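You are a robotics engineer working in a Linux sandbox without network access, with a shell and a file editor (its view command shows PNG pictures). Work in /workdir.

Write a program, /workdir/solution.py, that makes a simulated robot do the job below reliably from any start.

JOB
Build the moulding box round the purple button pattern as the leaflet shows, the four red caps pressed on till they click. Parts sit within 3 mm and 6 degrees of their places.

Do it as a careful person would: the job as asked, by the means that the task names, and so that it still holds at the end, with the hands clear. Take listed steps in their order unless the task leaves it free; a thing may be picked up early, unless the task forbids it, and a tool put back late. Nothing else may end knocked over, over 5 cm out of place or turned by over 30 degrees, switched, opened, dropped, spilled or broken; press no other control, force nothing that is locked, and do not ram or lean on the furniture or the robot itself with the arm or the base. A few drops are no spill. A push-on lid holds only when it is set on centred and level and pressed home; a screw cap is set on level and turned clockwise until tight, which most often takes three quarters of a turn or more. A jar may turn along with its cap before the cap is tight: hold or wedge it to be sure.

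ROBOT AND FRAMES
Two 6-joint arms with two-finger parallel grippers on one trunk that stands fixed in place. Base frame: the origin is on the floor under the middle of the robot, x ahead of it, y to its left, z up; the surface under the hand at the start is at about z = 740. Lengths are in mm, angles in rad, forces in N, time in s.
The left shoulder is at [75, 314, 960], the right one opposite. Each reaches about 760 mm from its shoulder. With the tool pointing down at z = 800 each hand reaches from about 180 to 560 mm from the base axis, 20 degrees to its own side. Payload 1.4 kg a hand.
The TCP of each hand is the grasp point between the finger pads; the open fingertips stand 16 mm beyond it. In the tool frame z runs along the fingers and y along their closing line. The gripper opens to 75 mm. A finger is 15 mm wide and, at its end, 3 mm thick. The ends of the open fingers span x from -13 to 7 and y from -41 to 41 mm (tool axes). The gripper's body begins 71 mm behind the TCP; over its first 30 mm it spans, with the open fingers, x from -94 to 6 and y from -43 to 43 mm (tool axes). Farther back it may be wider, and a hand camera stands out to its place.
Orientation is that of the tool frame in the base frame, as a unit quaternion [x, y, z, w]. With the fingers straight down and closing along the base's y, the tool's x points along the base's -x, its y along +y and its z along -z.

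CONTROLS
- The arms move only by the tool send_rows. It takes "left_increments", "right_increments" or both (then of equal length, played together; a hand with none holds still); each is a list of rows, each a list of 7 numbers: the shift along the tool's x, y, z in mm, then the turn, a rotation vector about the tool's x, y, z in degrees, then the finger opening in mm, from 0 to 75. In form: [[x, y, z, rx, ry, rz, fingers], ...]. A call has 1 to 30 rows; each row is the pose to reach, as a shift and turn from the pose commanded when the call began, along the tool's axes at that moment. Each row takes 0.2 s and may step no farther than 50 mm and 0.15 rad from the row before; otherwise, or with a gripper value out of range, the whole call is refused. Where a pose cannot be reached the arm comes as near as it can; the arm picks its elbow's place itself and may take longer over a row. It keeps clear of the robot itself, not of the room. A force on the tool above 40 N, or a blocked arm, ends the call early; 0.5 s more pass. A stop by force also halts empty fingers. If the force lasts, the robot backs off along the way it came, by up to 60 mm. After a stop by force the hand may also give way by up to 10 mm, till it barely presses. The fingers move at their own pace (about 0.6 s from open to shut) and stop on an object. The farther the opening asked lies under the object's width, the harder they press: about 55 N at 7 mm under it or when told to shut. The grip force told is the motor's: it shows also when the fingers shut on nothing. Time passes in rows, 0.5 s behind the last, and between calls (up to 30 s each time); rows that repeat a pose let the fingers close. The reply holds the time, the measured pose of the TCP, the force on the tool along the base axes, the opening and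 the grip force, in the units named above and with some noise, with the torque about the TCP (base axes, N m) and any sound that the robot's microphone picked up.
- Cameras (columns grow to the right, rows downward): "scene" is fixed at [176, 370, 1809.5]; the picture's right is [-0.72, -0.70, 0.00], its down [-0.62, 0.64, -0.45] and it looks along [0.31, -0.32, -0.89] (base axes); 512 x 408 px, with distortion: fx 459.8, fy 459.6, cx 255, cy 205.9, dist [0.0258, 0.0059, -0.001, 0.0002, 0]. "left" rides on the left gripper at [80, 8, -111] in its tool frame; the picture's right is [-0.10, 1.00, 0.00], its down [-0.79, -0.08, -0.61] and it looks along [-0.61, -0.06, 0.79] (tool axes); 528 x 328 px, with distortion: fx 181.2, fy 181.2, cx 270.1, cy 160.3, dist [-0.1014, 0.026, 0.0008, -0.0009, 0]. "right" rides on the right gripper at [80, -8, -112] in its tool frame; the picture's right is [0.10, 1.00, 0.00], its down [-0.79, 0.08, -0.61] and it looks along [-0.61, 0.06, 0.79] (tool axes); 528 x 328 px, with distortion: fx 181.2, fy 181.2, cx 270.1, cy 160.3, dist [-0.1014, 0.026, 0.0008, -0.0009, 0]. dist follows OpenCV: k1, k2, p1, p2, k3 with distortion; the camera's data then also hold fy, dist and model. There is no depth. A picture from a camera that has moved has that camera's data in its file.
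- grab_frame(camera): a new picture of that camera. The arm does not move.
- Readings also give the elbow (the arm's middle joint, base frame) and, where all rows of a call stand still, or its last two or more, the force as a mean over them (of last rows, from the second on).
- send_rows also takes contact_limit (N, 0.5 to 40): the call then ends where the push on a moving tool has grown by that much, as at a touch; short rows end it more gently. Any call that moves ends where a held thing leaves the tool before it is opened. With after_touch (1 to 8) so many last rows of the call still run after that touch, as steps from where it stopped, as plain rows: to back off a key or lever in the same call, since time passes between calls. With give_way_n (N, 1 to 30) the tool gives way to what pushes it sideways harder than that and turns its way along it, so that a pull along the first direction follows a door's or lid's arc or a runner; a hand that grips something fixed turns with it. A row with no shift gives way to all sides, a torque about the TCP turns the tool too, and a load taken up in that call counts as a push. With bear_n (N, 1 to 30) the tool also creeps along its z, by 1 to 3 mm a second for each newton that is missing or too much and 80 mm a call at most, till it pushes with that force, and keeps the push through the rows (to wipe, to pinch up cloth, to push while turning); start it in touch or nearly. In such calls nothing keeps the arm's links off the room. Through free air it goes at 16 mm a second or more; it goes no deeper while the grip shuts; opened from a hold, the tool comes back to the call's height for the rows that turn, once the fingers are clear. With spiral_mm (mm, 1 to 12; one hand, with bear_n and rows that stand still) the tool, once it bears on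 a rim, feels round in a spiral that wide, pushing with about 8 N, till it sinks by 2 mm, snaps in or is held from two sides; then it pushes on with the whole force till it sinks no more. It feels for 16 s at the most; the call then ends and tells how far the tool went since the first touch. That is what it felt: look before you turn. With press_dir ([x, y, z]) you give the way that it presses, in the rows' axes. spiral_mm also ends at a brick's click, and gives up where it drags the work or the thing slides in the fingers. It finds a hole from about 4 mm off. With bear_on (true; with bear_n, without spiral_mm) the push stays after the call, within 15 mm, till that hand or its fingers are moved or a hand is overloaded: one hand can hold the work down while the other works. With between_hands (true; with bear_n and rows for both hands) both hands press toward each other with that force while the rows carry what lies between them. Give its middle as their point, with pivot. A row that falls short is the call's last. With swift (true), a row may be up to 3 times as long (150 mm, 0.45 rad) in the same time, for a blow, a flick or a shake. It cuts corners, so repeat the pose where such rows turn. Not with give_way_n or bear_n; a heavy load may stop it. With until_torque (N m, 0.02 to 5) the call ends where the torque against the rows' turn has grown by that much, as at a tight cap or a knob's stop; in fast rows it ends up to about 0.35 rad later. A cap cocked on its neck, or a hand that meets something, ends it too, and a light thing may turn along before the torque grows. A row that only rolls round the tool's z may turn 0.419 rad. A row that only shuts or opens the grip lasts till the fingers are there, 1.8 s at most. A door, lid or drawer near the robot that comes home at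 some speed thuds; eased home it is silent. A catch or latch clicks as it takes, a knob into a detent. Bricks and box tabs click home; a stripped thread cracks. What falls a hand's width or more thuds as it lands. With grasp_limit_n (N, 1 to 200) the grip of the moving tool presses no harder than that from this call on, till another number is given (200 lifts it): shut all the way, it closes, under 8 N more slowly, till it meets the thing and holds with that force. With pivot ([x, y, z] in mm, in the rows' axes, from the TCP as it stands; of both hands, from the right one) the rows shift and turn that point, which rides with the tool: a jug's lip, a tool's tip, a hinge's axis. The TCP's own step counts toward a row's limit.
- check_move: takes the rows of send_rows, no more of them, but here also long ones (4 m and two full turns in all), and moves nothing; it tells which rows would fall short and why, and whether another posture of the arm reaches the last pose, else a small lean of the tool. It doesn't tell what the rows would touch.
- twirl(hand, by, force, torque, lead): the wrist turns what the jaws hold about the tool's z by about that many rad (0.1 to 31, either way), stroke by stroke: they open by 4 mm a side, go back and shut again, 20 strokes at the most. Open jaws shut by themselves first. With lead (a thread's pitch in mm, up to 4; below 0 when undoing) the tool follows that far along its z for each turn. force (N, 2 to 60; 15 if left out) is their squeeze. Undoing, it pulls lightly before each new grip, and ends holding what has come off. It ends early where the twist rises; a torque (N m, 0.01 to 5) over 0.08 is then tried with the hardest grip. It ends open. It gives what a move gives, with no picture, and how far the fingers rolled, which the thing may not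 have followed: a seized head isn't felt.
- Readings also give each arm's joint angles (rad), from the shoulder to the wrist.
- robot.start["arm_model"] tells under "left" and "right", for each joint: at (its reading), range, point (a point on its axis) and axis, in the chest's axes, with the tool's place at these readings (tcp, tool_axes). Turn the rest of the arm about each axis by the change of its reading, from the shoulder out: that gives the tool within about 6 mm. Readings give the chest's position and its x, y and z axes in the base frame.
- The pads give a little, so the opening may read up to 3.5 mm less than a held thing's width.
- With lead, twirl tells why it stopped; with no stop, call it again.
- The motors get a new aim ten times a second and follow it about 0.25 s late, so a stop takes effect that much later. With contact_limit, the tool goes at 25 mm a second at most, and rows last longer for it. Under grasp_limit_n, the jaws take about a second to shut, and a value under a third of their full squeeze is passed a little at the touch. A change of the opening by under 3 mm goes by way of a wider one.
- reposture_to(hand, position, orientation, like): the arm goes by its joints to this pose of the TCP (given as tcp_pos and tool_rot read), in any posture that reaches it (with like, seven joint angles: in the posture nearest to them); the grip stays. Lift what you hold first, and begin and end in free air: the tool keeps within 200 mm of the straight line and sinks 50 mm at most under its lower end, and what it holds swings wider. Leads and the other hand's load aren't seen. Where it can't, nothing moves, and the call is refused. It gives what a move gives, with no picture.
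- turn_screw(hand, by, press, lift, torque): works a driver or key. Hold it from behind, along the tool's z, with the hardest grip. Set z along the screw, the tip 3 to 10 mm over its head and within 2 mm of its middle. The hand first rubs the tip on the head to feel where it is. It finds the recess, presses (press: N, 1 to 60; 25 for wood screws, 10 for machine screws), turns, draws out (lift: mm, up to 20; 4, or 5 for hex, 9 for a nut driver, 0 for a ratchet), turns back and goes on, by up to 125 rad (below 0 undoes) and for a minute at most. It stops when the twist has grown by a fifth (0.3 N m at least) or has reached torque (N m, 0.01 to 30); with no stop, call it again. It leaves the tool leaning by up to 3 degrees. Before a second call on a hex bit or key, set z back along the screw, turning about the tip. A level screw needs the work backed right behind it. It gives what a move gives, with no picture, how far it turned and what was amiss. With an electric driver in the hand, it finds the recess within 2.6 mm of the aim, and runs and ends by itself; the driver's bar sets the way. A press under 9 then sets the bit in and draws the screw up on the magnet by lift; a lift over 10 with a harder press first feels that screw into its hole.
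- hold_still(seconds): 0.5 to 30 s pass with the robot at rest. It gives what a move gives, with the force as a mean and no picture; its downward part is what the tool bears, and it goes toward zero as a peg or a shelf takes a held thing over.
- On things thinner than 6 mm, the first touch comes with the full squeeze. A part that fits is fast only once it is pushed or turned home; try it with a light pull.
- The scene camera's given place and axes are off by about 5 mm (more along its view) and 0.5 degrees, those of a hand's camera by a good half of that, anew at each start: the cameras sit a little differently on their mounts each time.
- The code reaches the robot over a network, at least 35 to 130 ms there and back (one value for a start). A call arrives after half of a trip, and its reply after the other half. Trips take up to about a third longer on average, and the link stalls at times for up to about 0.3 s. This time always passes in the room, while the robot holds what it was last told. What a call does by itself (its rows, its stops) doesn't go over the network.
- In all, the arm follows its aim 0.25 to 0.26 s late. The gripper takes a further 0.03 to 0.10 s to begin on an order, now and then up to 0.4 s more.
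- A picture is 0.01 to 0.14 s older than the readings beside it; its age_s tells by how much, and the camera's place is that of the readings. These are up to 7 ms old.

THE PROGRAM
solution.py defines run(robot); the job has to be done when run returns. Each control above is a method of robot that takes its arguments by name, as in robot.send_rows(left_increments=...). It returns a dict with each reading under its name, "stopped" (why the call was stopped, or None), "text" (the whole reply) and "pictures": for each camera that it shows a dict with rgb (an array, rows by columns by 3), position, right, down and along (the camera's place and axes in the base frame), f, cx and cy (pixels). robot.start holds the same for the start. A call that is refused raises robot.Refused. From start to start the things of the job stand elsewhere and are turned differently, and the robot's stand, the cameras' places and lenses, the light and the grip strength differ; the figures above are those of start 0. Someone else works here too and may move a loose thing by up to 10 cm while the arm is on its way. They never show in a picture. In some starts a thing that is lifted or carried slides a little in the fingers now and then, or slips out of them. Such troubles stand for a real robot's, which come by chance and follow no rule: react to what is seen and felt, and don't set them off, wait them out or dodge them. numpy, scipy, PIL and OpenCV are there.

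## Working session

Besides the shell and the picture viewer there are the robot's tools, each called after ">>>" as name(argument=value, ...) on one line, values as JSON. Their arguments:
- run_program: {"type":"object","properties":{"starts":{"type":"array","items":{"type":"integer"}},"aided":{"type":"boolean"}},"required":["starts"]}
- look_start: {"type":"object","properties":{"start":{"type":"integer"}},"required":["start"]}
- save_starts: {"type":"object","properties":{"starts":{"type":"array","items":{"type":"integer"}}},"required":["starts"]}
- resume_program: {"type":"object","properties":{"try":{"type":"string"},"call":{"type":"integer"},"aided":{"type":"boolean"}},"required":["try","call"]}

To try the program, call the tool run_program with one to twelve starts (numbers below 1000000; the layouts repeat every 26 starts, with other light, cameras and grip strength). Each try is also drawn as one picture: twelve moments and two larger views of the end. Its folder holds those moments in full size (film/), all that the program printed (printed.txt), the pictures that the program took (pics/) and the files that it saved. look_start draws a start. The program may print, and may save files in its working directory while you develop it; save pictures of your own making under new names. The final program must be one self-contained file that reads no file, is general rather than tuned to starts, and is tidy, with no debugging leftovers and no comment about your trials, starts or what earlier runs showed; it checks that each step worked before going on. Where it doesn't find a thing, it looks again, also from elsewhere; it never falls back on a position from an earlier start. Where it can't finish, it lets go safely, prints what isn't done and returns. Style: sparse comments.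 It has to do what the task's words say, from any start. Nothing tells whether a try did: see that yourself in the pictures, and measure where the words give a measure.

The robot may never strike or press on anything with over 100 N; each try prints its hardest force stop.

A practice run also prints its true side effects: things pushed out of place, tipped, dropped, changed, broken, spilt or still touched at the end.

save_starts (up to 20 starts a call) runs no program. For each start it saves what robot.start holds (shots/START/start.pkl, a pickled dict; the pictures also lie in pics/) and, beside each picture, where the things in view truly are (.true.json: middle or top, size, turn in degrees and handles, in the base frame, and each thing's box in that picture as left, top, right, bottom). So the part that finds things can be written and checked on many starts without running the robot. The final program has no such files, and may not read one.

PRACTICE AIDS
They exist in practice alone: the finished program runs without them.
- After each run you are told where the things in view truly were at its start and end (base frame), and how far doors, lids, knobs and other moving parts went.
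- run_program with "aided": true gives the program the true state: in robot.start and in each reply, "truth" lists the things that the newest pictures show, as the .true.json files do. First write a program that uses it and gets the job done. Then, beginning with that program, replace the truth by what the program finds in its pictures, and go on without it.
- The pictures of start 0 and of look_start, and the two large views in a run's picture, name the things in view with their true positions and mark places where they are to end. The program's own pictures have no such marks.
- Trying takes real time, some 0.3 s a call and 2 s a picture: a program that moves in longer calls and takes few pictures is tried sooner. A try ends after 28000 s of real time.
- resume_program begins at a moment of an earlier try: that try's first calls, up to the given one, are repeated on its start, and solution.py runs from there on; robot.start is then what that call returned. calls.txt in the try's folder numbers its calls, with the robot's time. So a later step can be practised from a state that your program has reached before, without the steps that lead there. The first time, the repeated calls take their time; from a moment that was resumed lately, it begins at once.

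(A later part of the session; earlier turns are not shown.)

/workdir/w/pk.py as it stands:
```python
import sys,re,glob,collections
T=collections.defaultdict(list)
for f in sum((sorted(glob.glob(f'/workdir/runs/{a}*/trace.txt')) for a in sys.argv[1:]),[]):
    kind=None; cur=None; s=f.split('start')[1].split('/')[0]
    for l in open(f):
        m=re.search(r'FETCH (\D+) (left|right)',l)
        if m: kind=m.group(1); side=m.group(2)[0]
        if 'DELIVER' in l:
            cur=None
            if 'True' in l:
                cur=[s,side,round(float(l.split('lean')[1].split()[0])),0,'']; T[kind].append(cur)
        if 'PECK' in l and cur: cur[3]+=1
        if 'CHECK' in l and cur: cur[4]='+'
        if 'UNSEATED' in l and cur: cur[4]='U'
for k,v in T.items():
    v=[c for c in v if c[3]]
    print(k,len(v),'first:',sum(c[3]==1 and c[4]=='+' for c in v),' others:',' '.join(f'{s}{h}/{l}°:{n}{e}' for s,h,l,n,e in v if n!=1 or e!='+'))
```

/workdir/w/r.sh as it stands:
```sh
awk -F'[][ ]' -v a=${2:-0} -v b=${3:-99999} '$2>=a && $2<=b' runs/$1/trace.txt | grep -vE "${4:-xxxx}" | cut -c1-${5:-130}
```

>>> run_program(starts=[78,88,96], aided=true)

```text
start 78: the program ran to its end; ended at 221 s after 149 calls; force stops 0; side effects: none; picture: runs/028_start78/film.png
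truly, at the start (base frame, mm): purple button pattern middle [369.0, 282.0, 758.0], turned 179.0 degrees; green locating cone middle [517.0, 275.0, 759.0], turned -149.0 degrees; notched mould wall middle [545.0, 275.0, 773.0], turned -90.0 degrees; short mould wall middle [425.0, 275.0, 773.0], turned -90.0 degrees; green locating cone middle [322.0, 135.0, 759.0], turned -106.0 degrees; notched mould wall middle [605.0, 275.0, 773.0], turned -90.0 degrees; short mould wall middle [485.0, 275.0, 773.0], turned -90.0 degrees; grey sprue bridge middle [370.0, -242.0, 759.0], turned -23.0 degrees; yellow sprue pin middle [521.0, -179.0, 784.0], turned -17.0 degrees; red post cap middle [569.0, -320.0, 756.0], turned -137.0 degrees; red post cap middle [323.0, 30.0, 756.0], turned -59.0 degrees; red post cap middle [605.0, -122.0, 756.0], turned -31.0 degrees; red post cap middle [351.0, -27.0, 756.0], turned -139.0 degrees; slotted mould base middle [515.0, 30.0, 786.0], turned -90.0 degrees; mould work board middle [580.0, 30.0, 757.0], turned -90.0 degrees
truly, at the end (base frame, mm): purple button pattern middle [515.0, 30.0, 773.0], turned -90.0 degrees; green locating cone middle [515.0, -23.0, 779.0], turned 124.0 degrees; notched mould wall middle [605.0, 275.0, 773.0], turned -90.0 degrees; grey sprue bridge middle [370.0, -242.0, 759.0], turned -23.0 degrees; yellow sprue pin middle [521.0, -179.0, 784.0], turned -17.0 degrees; red post cap middle [569.0, -320.0, 756.0], turned -137.0 degrees; red post cap middle [605.0, -122.0, 756.0], turned -31.0 degrees; red post cap middle [351.0, -27.0, 756.0], turned -139.0 degrees
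The moulding box is built.
cpu 26 calls 149

start 88: the program ran to its end; ended at 212 s after 155 calls; force stops 0; side effects: none; picture: runs/028_start88/film.png
truly, at the start (base frame, mm): purple button pattern middle [336.0, 285.0, 758.0], turned -177.0 degrees; green locating cone middle [399.0, 84.0, 759.0], turned -99.0 degrees; notched mould wall middle [545.0, 375.0, 773.0], turned -90.0 degrees; short mould wall middle [425.0, 375.0, 773.0], turned -90.0 degrees; green locating cone middle [324.0, 207.0, 759.0], turned -88.0 degrees; notched mould wall middle [605.0, 375.0, 773.0], turned -90.0 degrees; short mould wall middle [485.0, 375.0, 773.0], turned -90.0 degrees; grey sprue bridge middle [629.0, -212.0, 759.0], turned 106.0 degrees; yellow sprue pin middle [362.0, -45.0, 784.0], turned -145.0 degrees; red post cap middle [306.0, 162.0, 752.0], turned -151.0 degrees; red post cap middle [308.0, 69.0, 753.0], turned -85.0 degrees; red post cap middle [498.0, -6.0, 756.0], turned -13.0 degrees; red post cap middle [466.0, -104.0, 756.0], turned -156.0 degrees; slotted mould base middle [515.0, 130.0, 786.0], turned -90.0 degrees; mould work board middle [580.0, 130.0, 757.0], turned -90.0 degrees
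truly, at the end (base frame, mm): purple button pattern middle [515.0, 130.0, 773.0], turned -90.0 degrees; green locating cone middle [515.0, 76.0, 779.0], turned -93.0 degrees; notched mould wall middle [545.0, 375.0, 773.0], turned -90.0 degrees; short mould wall middle [425.0, 375.0, 773.0], turned -90.0 degrees; green locating cone middle [515.0, 184.0, 779.0], turned -9.0 degrees; notched mould wall middle [605.0, 375.0, 773.0], turned -90.0 degrees; short mould wall middle [485.0, 375.0, 773.0], turned -90.0 degrees; grey sprue bridge middle [629.0, -212.0, 759.0], turned 106.0 degrees; yellow sprue pin middle [362.0, -45.0, 784.0], turned -145.0 degrees; red post cap middle [306.0, 162.0, 752.0], turned -151.0 degrees; red post cap middle [308.0, 69.0, 753.0], turned -85.0 degrees; red post cap middle [498.0, -6.0, 756.0], turned -13.0 degrees; red post cap middle [466.0, -104.0, 756.0], turned -156.0 degrees
The moulding box is built.
cpu 21 calls 155

start 96: the program ran to its end; ended at 348 s after 223 calls; force stops 0; side effects: none; picture: runs/028_start96/film.png
truly, at the start (base frame, mm): purple button pattern middle [452.0, 155.0, 758.0], turned 18.0 degrees; green locating cone middle [512.0, 245.0, 759.0], turned -9.0 degrees; notched mould wall middle [645.0, 175.0, 773.0], turned -90.0 degrees; short mould wall middle [525.0, 175.0, 773.0], turned -90.0 degrees; green locating cone middle [504.0, -63.0, 759.0], turned -115.0 degrees; notched mould wall middle [705.0, 175.0, 773.0], turned -90.0 degrees; short mould wall middle [585.0, 175.0, 773.0], turned -90.0 degrees; grey sprue bridge middle [703.0, -460.0, 755.0], turned 21.0 degrees; yellow sprue pin middle [492.0, -310.0, 784.0], turned 57.0 degrees; red post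 cap middle [551.0, -378.0, 756.0], turned 6.0 degrees; red post cap middle [537.0, -212.0, 756.0], turned -167.0 degrees; red post cap middle [702.0, -318.0, 756.0], turned -40.0 degrees; red post cap middle [409.0, -245.0, 753.0], turned 8.0 degrees
truly, at the end (base frame, mm): purple button pattern middle [615.0, -69.0, 773.0], turned -91.0 degrees; green locating cone middle [615.0, -123.0, 779.0], turned 93.0 degrees; notched mould wall middle [645.0, 175.0, 773.0], turned -90.0 degrees; short mould wall middle [525.0, 175.0, 773.0], turned -90.0 degrees; green locating cone middle [615.0, -16.0, 779.0], turned -49.0 degrees; notched mould wall middle [705.0, 175.0, 773.0], turned -90.0 degrees; short mould wall middle [585.0, 175.0, 773.0], turned -90.0 degrees; grey sprue bridge middle [703.0, -460.0, 755.0], turned 21.0 degrees; yellow sprue pin middle [492.0, -310.0, 784.0], turned 57.0 degrees; red post cap middle [551.0, -378.0, 756.0], turned 6.0 degrees; red post cap middle [537.0, -212.0, 756.0], turned -167.0 degrees; red post cap middle [702.0, -318.0, 756.0], turned -40.0 degrees; red post cap middle [409.0, -245.0, 753.0], turned 8.0 degrees
The moulding box is built.
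cpu 34 calls 223
```

```bash
cd /workdir; python3 w/pk.py 028; for s in 78 88 96; do echo "-- $s"; sh w/r.sh 028_start$s 36 125 "settle|kick|locate|relief|look|identify|found" 110 | sed '/===== cone/,$d'; done; cat w/v3.py
```

```text
pattern 3 first: 3  others: 
cone 6 first: 6  others: 
-- 78
[37 57s] ===== pattern
[37 57s] FETCH pattern left 2.15 [-145.78  251.64    8.02] lean 30.08 opening 72 rise 22.41
[41 69s] FETCH pattern left 9.60 [-145.61  251.9     7.78] lean 6.19 opening 61 rise 21.11
[49 82s] shut 0.98 53.30 54
[50 82s] gauge 0.95 1.00 99 [ 0.78 -0.13 -1.2   0.47 -0.45 -0.09]
[52 84s] gauge 0.92 1.00 132 [-0.07 -0.07 -0.34  0.38 -1.22 -0.03]
[52 84s] DELIVER True [ 0.   0.  15.3] tilt 0.00 lean 7.26 depth 4.70
[56 95s] gauge 0.78 0.78 144 [-0.16 -0.04  0.31 -0.11  0.15 -0.07]
[56 95s]   wide 0.77 0.77 143 [-0.16 -0.01  0.4  -0.29  0.16 -0.07]
[58 96s] gauge 0.86 0.95 144 [-0.17 -2.4   1.46  0.63  0.24  0.07]
[58 96s] ALIGN [ 3.3   0.84  4.48 -1.15 -0.88 -0.05]
[63 101s] gauge 0.72 0.67 122 [ 0.01  0.   -0.02  0.17  0.15  0.23]
[63 101s]   wide 0.74 0.86 136 [-0.42  4.03 -0.16 -6.11 -0.05 -0.47]
[63 101s]   refutes 49 0.63 44 0.30
[63 101s] ALIGN [-1.69 -2.62  1.5   0.27 -0.04 -0.32]
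[68 105s] gauge 0.95 0.99 142 [-0.16 -0.34  0.65 -0.15  0.1  -0.03]
[68 105s] ALIGN [ 1.01  1.61  0.48  1.22 -0.31  0.46]
[75 111s] gauge 0.92 0.95 145 [-0.17 -1.54  1.34  0.6   0.23  0.01]
[75 111s] ALIGN [ 0.48  1.02  0.23 -0.13 -0.33  0.  ]
[77 114s] PECK 0 0 0 read [-0.36 -0.2  -0.77]
[80 117s] gauge 0.99 0.98 107 [-0.15 -0.15  0.47 -0.31  0.18  0.01]
[80 117s] FEEL [-0.15 -0.7  -4.   -0.77  0.35 -0.05] read [ 0.03 -0.35 -3.29]
[84 120s] CHECK pattern 1.00 1.00 106 [0.98 1.36 1.5 ] [-0.22 -0.95  1.36 -1.41  0.5  -0.05] [2.12 2.   2.  ]
-- 88
[36 57s] ===== pattern
[36 57s] FETCH pattern left 0.83 [-179.13  155.35    8.  ] lean 11.94 opening 72 rise 21.48
[40 68s] FETCH pattern left 0.53 [-178.82  155.2     7.78] lean 0.19 opening 72 rise 20.55
[49 78s] shut 0.60 53.20 54
[50 78s] gauge 0.99 0.99 137 [ 0.18 -0.03 -0.7   0.06 -0.74 -0.2 ]
[52 80s] gauge 0.99 0.99 139 [ 0.35 -0.11 -0.86 -0.18 -0.49 -0.32]
[52 80s] DELIVER True [ 0.   0.  15.3] tilt 0.00 lean 0.60 depth 4.70
[56 90s] gauge 0.78 1.00 139 [-0.05  0.15  0.46 -0.16 -0.16 -0.44]
[58 92s] gauge 0.90 0.91 139 [-0.1  -2.64  1.65  1.38  0.29 -0.16]
[58 92s] ALIGN [ 4.14  1.43  2.27 -1.64 -1.5  -0.32]
[67 100s] gauge 0.70 0.99 115 [ 0.1   0.24  0.09  0.14 -0.03 -0.16]
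[67 100s] ALIGN [-0.95 -1.87  2.73  1.1  -0.54 -0.03]
[71 103s] gauge 0.98 1.00 138 [-0.09 -0.52  0.72  0.23 -0.07 -0.27]
[71 103s] ALIGN [ 0.43  2.08  1.53  0.78 -0.39  0.24]
[75 106s] gauge 0.76 0.99 136 [-0.04  0.02  0.57 -0.2  -0.14 -0.44]
[75 106s] ALIGN [-0.04 -0.95  2.26  0.46 -0.15  0.35]
[83 115s] PECK 0 0 0 read [-0.9   0.6  -4.58]
[85 116s] gauge 0.98 0.98 97 [-0.07 -0.    0.53 -0.25 -0.02 -0.3 ]
[85 116s] FEEL [-0.56 -0.05 -4.02 -0.75  0.67  0.06] read [-0.52  0.24 -3.89]
[89 119s] CHECK pattern 0.99 1.00 109 [0.6  1.07 0.54] [-0.53 -0.29  1.07  0.31  0.39  0.23] [2.11 1.99 1.99]
-- 96
[36 56s] FETCH pattern right 17.25 [-162.76  225.12    8.06] lean 35.85 opening 72 rise 24.72
[50 87s] shut 0.96 52.90 54
[51 87s] gauge 0.93 0.96 126 [ 0.02  0.2  -0.03 -0.73 -0.39 -0.07]
[53 89s] gauge 0.90 0.97 125 [-0.07  0.2  -0.03 -0.72  0.04  0.15]
[53 89s] DELIVER False [ -50. -235.    0.] tilt 0.00 lean 36.02 depth 0
[57 101s] gauge 0.98 0.99 123 [-0.18 -0.23 -0.1  -0.07 -0.51  0.08]
[58 101s] gauge 0.98 0.98 123 [-0.2  -0.2  -0.09 -0.06 -0.54  0.1 ]
[58 101s] ALIGN [ 2.66 -0.06 -1.54  0.17 -1.12 -0.59]
[60 103s] gauge 0.98 0.98 117 [-0.14 -0.24 -0.08 -0.01 -0.46  0.02]
[60 103s] ALIGN [-1.54  0.13 -1.46  0.27 -0.15 -0.96]
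[62 104s] gauge 0.98 0.98 119 [-0.15 -0.21 -0.06  0.01 -0.51  0.02]
[62 104s] ALIGN [-0.03 -0.55 -1.65  0.17 -0.36 -1.25]
[67 110s] FETCH pattern right 11.00 [ -52.09 -234.27    8.15] lean 23.91 opening 68 rise 22.16
[77 132s] shut 0.38 53.20 54
[78 132s] gauge 0.98 1.00 115 [ 0.12  0.04 -0.25 -0.11 -0.18  0.24]
[80 134s] gauge 0.97 0.99 116 [ 0.02  0.23 -0.13 -0.02 -0.37  0.41]
[80 134s] DELIVER True [-0.  -0.  20.9] tilt 12.00 lean 26.48 depth 4.60
[85 149s] gauge 0.95 0.99 111 [-0.12 -0.27  0.19 -0.39  0.07  0.33]
[87 150s] gauge 0.95 0.99 111 [-0.07 -0.16  0.13 -0.39  0.32  0.19]
[87 150s] ALIGN [ 3.72  0.45  4.97  0.42 -1.2  -0.01]
[96 160s] gauge 0.95 0.98 110 [-0.08 -0.17  0.09 -0.4   0.29  0.22]
[96 160s] ALIGN [ 0.33  0.34  0.9   0.58 -0.6  -0.05]
[97 162s] PECK 0 0 0 read [-0.43 -0.32 -4.97]
[99 163s] gauge 0.95 1.00 104 [-0.12 -0.18  0.11 -0.35  0.12  0.22]
[99 163s] FEEL [ 0.33  0.05 -4.69 -0.48  0.34  0.04] read [ 0.47  0.23 -4.08]
[103 166s] CHECK pattern 1.00 1.00 88 [0.5  0.17 0.56] [ 0.45 -0.21  0.17 -0.54 -0.13 -0.06] [2.12 2.   1.99]
"""v3.py scale half cols run:call[:p|o|b] ..."""
exec(open('/workdir/w/dev.py').read())
s,half,cols=map(int,sys.argv[1:4]); ims=[]; R={}
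for a in sys.argv[4:]:
    name,n,*m=a.split(':'); m=m[0] if m else 'b'
    if name not in R: R={name:Run(name)}
    for o in ([False] if 'p' in m else [True] if 'o' in m else [False,True]): ims.append(R[name].view(int(n),s,half,None,o,'h' in m))
mont(ims,'/workdir/w/a.png',cols)
```

```bash
cd /workdir; ls; ls src w runs | head -120; wc -l src/*; cat w/build.sh w/final.sh; df -h . | tail -1; free -m
```

```text
__pycache__
pics
runs
shots
solution.py
src
start0
w
runs:
003_start3
004_start0
005_start0
005_start11
005_start3
006_start0
007_start0
008_start1
008_start7
009_start0
010_start0
011_start0
012_start0
013_start11
013_start2
014_start10
014_start11
014_start2
014_start20
015_start10
015_start11
015_start13
015_start14
015_start16
015_start17
015_start2
015_start20
015_start21
015_start3
015_start5
015_start9
016_start11
017_start10
017_start11
017_start13
017_start14
017_start16
017_start17
017_start2
017_start20
017_start21
017_start3
017_start5
017_start9
018_start12
018_start22
018_start3
019_start26
019_start27
019_start30
019_start32
019_start33
019_start37
019_start41
019_start44
019_start45
019_start48
019_start49
019_start51
020_start59
021_start53
021_start54
021_start56
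021_start60
021_start61
021_start64
021_start70
021_start71
021_start74
021_start75
021_start76
021_start85
022_start0
022_start11
022_start16
022_start18
022_start21
022_start3
022_start5
022_start6
023_start102
023_start78
023_start81
023_start83
023_start84
023_start88
023_start91
023_start94
023_start96
024_start84
024_start88
025_start96
026_start96
027_start96
028_start78
028_start88
028_start96

src:
1_geom.py
2_shapes.py
3_kit.py
4_vision.py
5_bench.py
6_arm.py
7_cell.py
8_plan.py
9_job.py
x_log.py

w:
a.png
a0.png
a1.py
a13.png
a2.py
a3.py
b.png
ba.py
   203 src/1_geom.py
   169 src/2_shapes.py
   150 src/3_kit.py
   367 src/4_vision.py
   302 src/5_bench.py
   327 src/6_arm.py
   166 src/7_cell.py
   279 src/8_plan.py
   397 src/9_job.py
    54 src/x_log.py
  2414 total
cat src/[1-8]_*.py src/x_log.py src/9_job.py $1 > solution.py; python3 -m py_compile solution.py && wc -l solution.py
cat src/[1-9]_*.py | grep -v '#dbg$' > solution.py; python3 -m py_compile solution.py && wc -l solution.py
/dev/vda        252G  3.3G   78G   4% /
               total        used        free      shared  buff/cache   available
Mem:            3984         323        3365          13         520        3661
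Swap:              0           0           0
```

```bash
cd /workdir; cat src/9_job.py
```

```text
# ---------------------------------------------------------------- the job

STEPS = ([("pattern", frame((0, 0, POCKET), turn(Z, -90)))]
         + [("cone", frame((x, y, PLATE))) for x, y in PEGS]
         + [("notched wall", frame((x, 0, PLATE), turn(Z, 90))) for x in (52, -52)]
         + [("short wall", frame((0, y, PLATE))) for y in (-68, 68)]
         + [("cap", frame((x, y, POST))) for x, y in POSTS]
         + [("bridge", frame((0, 0, PLATE + NOTCH - 4.6))), ("pin", frame((0, 0, POCKET + 16)))])
# Where to feel for a seat: mm along and across the camera's line of sight, and degrees about the vertical.
PECKS = {True: [(0, 0, 0), (0, 0, 0), (1.5, 0, 0), (-1.5, 0, 0), (0, 1.2, 0), (0, -1.2, 0)],
         False: [(0, 0, 0), (0, 0.8, 0), (0, -0.8, 0), (0, 0, 0.9), (0, 0, -0.9), (1.7, 0, 0), (-1.7, 0, 0)]}


def tolerances(shift, degrees):
    return np.r_[np.ones(3) * shift, np.ones(3) * np.radians(degrees)]


def squeezed(kind, in_hand, grasp):
    """The part's pose in the tool's frame once the jaws have centred and aligned it."""
    axis = unit(in_hand[1, :3] * [1, 1, 0]) if kind.round else grasp[:3, 1]
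    centre = apply(in_hand @ grasp, PINCH)
    return pivoted(centre, np.r_[0, -centre[1], 0, rotvec(swing(in_hand[:3, :3] @ axis, Y))]) @ in_hand


def gripped(kind, in_hand, width):
    """Whether jaws so wide can hold the part in this pose: they reach it, and the hand isn't in it."""
    pads = np.array([(x, s * (width / 2 - 1), z) for s in (-1, 1) for z in range(-21, 16, 3) for x in range(-15, 6, 2)
                     if x > 0.93 * z - 20.5])
    reached = kind.shape.clearance(apply(inverse(in_hand), pads), 9).reshape(2, -1).min(1)
    return reached.max() < 1 and kind.shape.clearance(apply(inverse(in_hand), hand_points(round(width + 6))[0]), 9).min() > -1


def misfit(kind, pose, seat):
    """How far a part is from its seat: sideways and upward in mm, and in degrees."""
    offset = apply(pose, kind.middle) - apply(seat, kind.middle)
    turned = min(norm(gap(pose, seat @ spin)[3:]) for spin in kind.spins)
    return np.array([norm(offset[:2]), offset[2], angle(pose[:3, 2], Z) if kind.round else math.degrees(turned)])


def apart(a, b, points):
    """How far the points lie from each other at most under two poses."""
    return np.linalg.norm(apply(a, points) - apply(b, points), axis=1).max()


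class Job(Cell):
    def roomy(self, arm, tool, width, ground, extras):
        """The widest of these openings at which the fingers have room."""
        openings = [min(width + extra, 75) for extra in extras]
        return next((w for w in openings if room_cost(arm, tool[None], w, ground)[0] < 1), openings[-1])

    def gauge(self, arm, picture):
        """Measure how the held part sits between the jaws, and whether it has slid in them."""
        kind, tool, R = arm.held.kind, picture.tool, twice(picture.tool[:3, :3])
        body, firm = Body(kind.shape, tool @ arm.anchor, True), 0.4 if kind.round else 0.8
        view = (picture, [body], self.bench.bodies() + picture.robot[:1])

        def fit(shift, degrees, sinking=0.0, *searches):
            down = np.r_[tool[2, :3] * [1, 0, 1] * sinking, 0, 0, 0]
            spread = spread_of((shift, 0.25, shift), (firm, degrees, firm)) + np.outer(down, down)
            return Fit([view], apply(tool, PINCH), R @ spread @ R.T, (3, 2, 2), searches)

        best = fit(0.7, 0.6)
        note('gauge', best.quality, best.support, best.count, deg(best.nudge))  #dbg
        if best.support < 0.85:
            slid = max(fit(1.5, 5, 4, NARROW), fit(5, 14, 8, WIDE, NARROW), key=lambda f: f.support)
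            note('  wide', slid.quality, slid.support, slid.count, deg(slid.nudge))  #dbg
            in_hand = inverse(tool) @ slid.motion @ body.pose
            clear = slid.support > max(best.support + 0.1, 0.65) and slid.quality > 0.55
            if clear and gripped(kind, in_hand, arm.held_width) and slid.refutes(best):
                note('SLID', deg(slid.nudge))  #dbg
                best, arm.anchor = slid, in_hand
        if best.quality > 0.55:
            arm.in_hand = inverse(tool) @ best.motion @ body.pose
        keep(picture, arm, self.bench)  #dbg

    def fetch(self, route):
        """Take the route's part. The arm that holds it, or None if things have turned out to lie otherwise."""
        part, kind, bench = route.part, route.kind, self.bench
        cost, arm, planned, index = route.first_grasp()
        (grasp, width, _, slant), expected = (column[index] for column in kind.grasps), part.pose
        twisted = not kind.round and abs(planned[:3, 1] @ np.cross((expected @ grasp)[:3, 1], Z)) > 0.25
        opening = 75 if twisted else self.roomy(arm, planned, width, route.ground, (18, 14, 10, 7))
        tips = apply(planned, hand_points(round(opening))[0])[:, 2].min()
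        rise = max(apply(expected, kind.points)[:, 2].max() - tips + 14, 20)
        note('FETCH', kind.name, arm.side, cost, part.middle, 'lean', angle(planned[:3, 2], -Z), 'opening', opening, 'rise', rise)  #dbg
        if not self.move(arm, shifted(planned, rise * Z), opening):
            arm.barred.append((planned, 30))
            return None
        picture = self.look(arm)
        if picture.fitted:
            bench.review(picture)
        if not part.sure or not bench.locate(part, picture):
            arm.barred.append((planned, 2))
            part.sure = False
            return None

        def aim():
            return part.pose @ inverse(expected) @ planned if apart(part.pose, expected, kind.points) < 6 else None

        tool, tolerance, off = aim(), tolerances(1.5, 2.5) if slant > 5 else tolerances(1.1, 1.5), np.inf
        if tool is None:
            return None
        arm.settle(shifted(tool, rise * Z), PINCH, tolerances((2.5, 2.5, 6), 4), tries=2)
        for _ in range(3 * arm.lower(tool, -2.5, pace=6)):
            arm.settle(tool, PINCH, tolerance, tries=6)
            tool = aim() if bench.locate(part, self.look(arm), 1.5) else None
            off = np.inf if tool is None else np.abs(arm.errors(tool, PINCH, tolerance)[0]).max()
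            if off < 1.3 or tool is None:
                break
        if off < 2.5:
            arm.rest(0)
            arm.send([arm.command])
        note('shut', off, arm.opening, width)  #dbg
        if not arm.grips(width):
            arm.barred.append((planned, 4))
            part.sure = False
            arm.rest(opening)
            arm.follow(arm.column(arm.tool(), rise))
            return None
        arm.held, arm.held_width = part, width
        arm.in_hand = squeezed(kind, inverse(arm.tool()) @ part.pose, grasp)
        bench.parts.remove(part)
        picture = self.look(arm, touching=True)
        arm.in_hand = arm.anchor = squeezed(kind, inverse(picture.tool) @ part.pose, grasp)
        self.gauge(arm, picture)
        arm.follow(arm.column(arm.tool(), 30))
        self.gauge(arm, self.look(arm))
        return arm

    def hand_over(self, giver, tool, index):
        """Hold the part out for the other arm to take with one of its grasps. The arm that then holds it."""
        taker, part, kind = self.other(giver), giver.held, giver.held.kind
        grasp, width = kind.grasps.poses[index], kind.grasps.widths[index]
        note('HANDOVER', giver.side, width)  #dbg
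        self.move(giver, tool)
        giver.rest()
        picture = self.look(giver)
        self.gauge(giver, picture)
        offered, off = Part(kind, picture.tool @ giver.in_hand), np.inf
        if taker.travel(offered.pose @ grasp @ frame(-60 * Z), self.bench.ground(), width + 20):
            for back, searches in ((25, (NARROW,)), (0, ()), (0, ())):
                picture = self.look(taker)
                others = self.bench.bodies() + picture.robot + giver.bodies()[:1]
                fit = self.bench.measure(offered, [(picture, others)], spread_of(2, 1), searches)
                goal = offered.pose @ grasp @ frame(-back * Z)
                note('  offered', fit.quality, fit.count, deg(fit.nudge))  #dbg
                if norm(gap(goal, taker.tool())[:3]) > 8 and not taker.slide(goal):
                    break
                off = taker.settle(goal, PINCH, tolerances(1.2, 2), tries=5) + back
        if off < 3:
            taker.rest(0)
            taker.send([taker.command])
        note('shut', off, taker.opening, width)  #dbg
        holder, other = (taker, giver) if taker.grips(width) else (giver, taker)
        if holder is taker:
            taker.in_hand = taker.anchor = squeezed(kind, inverse(taker.tool()) @ offered.pose, grasp)
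            taker.held, taker.held_width, giver.held = part, width, None
        else:
            giver.barred.append((tool, 6))
        other.rest(other.opening + 12 if holder is taker else width + 20)
        other.slide(other.tool() @ frame(-50 * Z))
        self.park(other)
        holder.synced = False
        self.gauge(holder, self.look(holder))
        return holder

    def align(self, arm, goal, above, tolerance):
        """Hover with the held part where the shoulder will bring it to a pose. False if it can't get near."""
        for _ in range(4):
            self.gauge(arm, self.look(arm))
            tool, foot = goal @ inverse(arm.in_hand), arm.in_hand[:3, 3]
            error = arm.errors(tool, foot, tolerance, above)[0]
            note('ALIGN', deg(error * tolerance))  #dbg
            if np.abs(error).max() < 1.3:
                break
            if arm.settle(tool, foot, tolerance, above) > 8:
                return False
        return True

    def feel(self, arm, mouth):
        """How far the held part is off a pose, sideways and below it, while it may be touching."""
        arm.rest()
        picture = self.look(arm, touching=True)
        self.gauge(arm, picture)
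        off = gap(picture.tool @ arm.in_hand, mouth)
        note('FEEL', deg(off), 'read', gap(arm.tool() @ arm.in_hand, mouth)[:3])  #dbg
        return norm(off[:2]), -off[2]

    def press_on(self, arm, mouth):
        """Press a cap till it clicks. Without a click, a light pull tells whether it is fast."""
        for force in range(8, 25, 4):
            if not arm.snapped:
                arm.press(arm.in_hand[:3, 3], [force - 3, force])
        arm.rest()
        if not arm.snapped:
            arm.follow(arm.column(arm.tool(), 9), gently=True)
        return arm.snapped or self.feel(arm, mouth)[1] > 4

    def sink(self, arm, goal):
        """Let a part that has entered its seat down as far as the goal."""
        arm.lower(goal @ inverse(arm.in_hand), 3)
        for _ in range(3):
            if self.feel(arm, goal)[1] > -2:
                break
            arm.wiggle(arm.in_hand[:3, 3], 8)

    def insert(self, arm, goal, depth):
        """Let the held part into an opening that begins so far above the goal. False if it didn't go in."""
        kind, mouth, planned = arm.held.kind, shifted(goal, depth * Z), arm.in_hand
        tolerance = tolerances((0.35, 0.35, 4.5), (2.5, 2.5, 20) if kind.round else (1.5, 1.5, 0.3))
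        along = unit((goal @ inverse(planned) @ arm.mount - goal)[:3, 3] * [1, 1, 0])
        arm.snapped = False
        for a, b, twist in PECKS[kind.round]:
            if apart(inverse(arm.in_hand), inverse(planned), BULK) > 14:
                return False
            aim = nudged(mouth, np.r_[a * along + b * np.cross(Z, along), math.radians(twist) * Z])
            arm.lower(shifted(aim, 7 * Z) @ inverse(arm.in_hand))
            if not self.align(arm, aim, 7, tolerance):
                break
            foot = arm.in_hand[:3, 3]
            arm.plunge(foot, apply(arm.tool(), foot)[2] - mouth[2, 3] + min(depth, 7) + 1)
            note('PECK', a, b, twist, 'read', gap(arm.tool() @ arm.in_hand, mouth)[:3])  #dbg
            if mouth[2, 3] - apply(arm.tool(), foot)[2] < min(depth - 0.5, 5.5):
                arm.wiggle(foot, 6)
            aside, sunk = self.feel(arm, mouth)
            if arm.snapped or aside < 3.5 and sunk > min(depth - 1.5, 3.8):
                if depth > 8:
                    self.sink(arm, goal)
                if kind.name != "cap" or self.press_on(arm, mouth):
                    return True
            arm.follow(arm.column(arm.tool(), 15 + max(sunk, 0)), gently=True)
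        arm.barred.append((goal @ inverse(planned), 5))
        return False

    def set_down(self, arm, goal):
        self.align(arm, shifted(goal, 10 * Z), 4, tolerances((1, 1, 4), (1.5, 1.5, 5)))
        arm.lower(goal @ inverse(arm.in_hand), 2)

    def let_go(self, arm):
        part, tool = arm.held, arm.tool()
        opening = self.roomy(arm, tool, arm.held_width, self.bench.ground(), (14, 10, 7, 5))
        part.put(tool @ arm.in_hand)
        arm.held = None
        self.bench.parts.append(part)
        arm.rest(opening)
        arm.follow(arm.column(arm.tool(), 40), gently=True)

    def deliver(self, arm, route):
        """Bring the held part to its seat, or to where it is to wait."""
        part, kind = route.part, route.kind
        for attempt in itertools.count():
            cost, tool, final = route.release(arm, inverse(arm.in_hand), arm.held_width)
            if cost > Route.DEAR and kind.name in RACKS and attempt < 4:
                passed, *meeting = route.handover(arm, inverse(arm.in_hand), arm.held_width)
                if passed < cost:
                    arm = self.hand_over(arm, *meeting)
                    continue
            goal = tool @ arm.in_hand
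            rim = route.seat[2, 3] + kind.entry if final else -np.inf if racked(kind, goal) is None else RAIL
            depth = max(rim - apply(goal, kind.points)[:, 2].min(), 0)
            note('DELIVER', final, goal[:3, 3], 'tilt', angle(goal[:3, 2], Z), 'lean', angle(tool[:3, 2], -Z), 'depth', depth)  #dbg
            planned = arm.in_hand
            arrived = self.move(arm, shifted(tool, (depth + 18) * Z))
            self.gauge(arm, self.look(arm))
            if not arrived:
                arm.barred.append((tool, 30))
            if attempt < 6 and (not arrived or apart(inverse(arm.in_hand), inverse(planned), BULK) > 14):
                continue
            if depth == 0 or attempt > 6:
                self.set_down(arm, goal)
                break
            if self.insert(arm, goal, depth):
                break
            if final and apart(inverse(arm.in_hand), inverse(planned), BULK) < 14:
                route = Route(self.arms, part, route.ground, route.seat, regrasp=True)
        self.let_go(arm)
        if final:
            self.check(arm, part, route.seat)
        else:
            part.pose = settled(kind, part.pose, self.bench.ground(part))
            part.sure = self.bench.locate(part, self.look(arm))

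    def check(self, arm, part, seat):
        """Count the part as seated if the hand's camera shows it so."""
        kind, bench, released = part.kind, self.bench, part.pose
        nominal = min((seat @ spin for spin in kind.spins), key=lambda T: norm(gap(T, released)[3:]))
        pictures = [self.look(arm)]
        for second in (False, True):
            sightings, options = [bench.sighting(part, picture) for picture in pictures], []
            for start, searches in ((nominal, ()), (nominal, (NARROW,)), (released, (NARROW,))):
                part.pose = start
                fit = bench.measure(part, sightings, spread_of((1, 1, 3), 3), searches)
                options.append((fit.quality + fit.support + 0.12 * (not searches), len(options), part.pose, fit))
            part.pose, fit = max(options)[2:]
            bench.read_relief(part, pictures[-1])
            off = misfit(kind, part.pose, seat)
            note('CHECK', kind.name, fit.quality, fit.support, fit.count, off, deg(fit.nudge), np.array([o[0] for o in options]))  #dbg
            good = (np.abs(off) < (2.3, 2.0, 5 if kind.round else 3.5)).all()
            if good and fit.quality > 0.55 and fit.support > 0.5 or arm.snapped and kind.name == "cap":
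                part.seat, part.pose = seat, part.pose if good else nominal
                return
            if not second:
                pictures += filter(None, [self.view(arm, apply(seat, kind.middle), 200, part, unlike=pictures)])
        note('UNSEATED')  #dbg
        if fit.quality > 0.6:
            part.sightings, part.sure = sightings, True

    def loose(self, name):
        """The loose parts of a kind, looked for afresh if none is known."""
        parts = [part for part in self.bench.parts if part.kind.name == name and part.seat is None]
        if any(part.pose is None for part in self.bench.parts):
            self.bench.discover([self.overview()])
        if all(part.pose is None for part in parts):
            self.search(parts[0])
        if all(part.pose is None for part in parts):
            raise Trouble(f"no loose {name} was found")
        return [part for part in parts if part.pose is not None]

    def recover(self):
        """Find the part that has slipped out of the fingers."""
        for arm in self.arms:
            if arm.held:
                part, place, arm.held = Part(arm.held.kind), apply(arm.tool(), PINCH), None
                note('DROPPED', part.kind.name, place)  #dbg
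                self.bench.parts.append(part)
                arm.follow(arm.column(arm.tool(), 40))
                self.search(part, place)

    def filled(self, seat):
        return any(part.seat is seat for part in self.bench.parts)

    def fill(self, name, seat):
        for arm in self.arms:
            arm.barred.clear()
        for _ in range(18):
            parts = self.loose(name)
            route = next_route(self.arms, self.bench, parts, seat)
            try:
                if route is None:
                    note('NO ROUTE', parts[0].middle)  #dbg
                    for part in parts:
                        self.study(part)
                elif not route.part.sure:
                    self.study(route.part)
                elif arm := self.fetch(route):
                    self.deliver(arm, route)
            except Dropped:
                self.recover()
            if self.filled(seat):
                return
        raise Trouble(f"the {name} would not go into its place")

    def inspect(self):
        """Look at the finished box from both sides; what shows out of its place no longer counts as seated."""
        pictures = list(filter(None, [self.view(arm, (0, 0, 45), 230, width=75) for arm in self.arms]))
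        for part in self.bench.standing() if pictures else ():
            fit = self.bench.measure(part, [self.bench.sighting(part, p) for p in pictures], spread_of((1, 1, 1.5), 2))
            off = misfit(part.kind, part.pose, part.seat)
            pro, con = sum(self.bench.shows(picture, part) for picture in pictures)
            note('INSPECT', part.kind.name, fit.quality, fit.count, off, pro, con)  #dbg
            shifted_since = fit.quality > 0.6 and fit.count > 30 and (np.abs(off) > (4.5, 3.5, 12)).any()
            if shifted_since or con > 0.6 and con > 3 * pro:
                part.seat = None

    def build(self):
        self.orient()
        self.survey()
        for name, seat in STEPS:
            note('=====', name); checkpoint(self)  #dbg
            self.fill(name, seat)
        self.inspect()

    def leave(self):
        """Put down what is still held, and take both hands out of the way."""
        for arm in self.arms:
            if arm.held:
                try:
                    self.deliver(arm, Route(self.arms, arm.held, self.bench.ground()))
                except Dropped:
                    arm.held = None
        for arm in self.arms if self.scene_pose is not None else ():
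            self.park(arm)


@logged  #dbg
def run(robot):
    job = Job(robot)
    for stage in (job.build, job.leave):
        try:
            stage()
        except Exception as error:
            note(traceback.format_exc())  #dbg
            print("Stopped:", error)
    missing = [name for name, seat in STEPS if not job.filled(seat)]
    print("Not done: " + ", ".join(missing) if missing else "The moulding box is built.")
```

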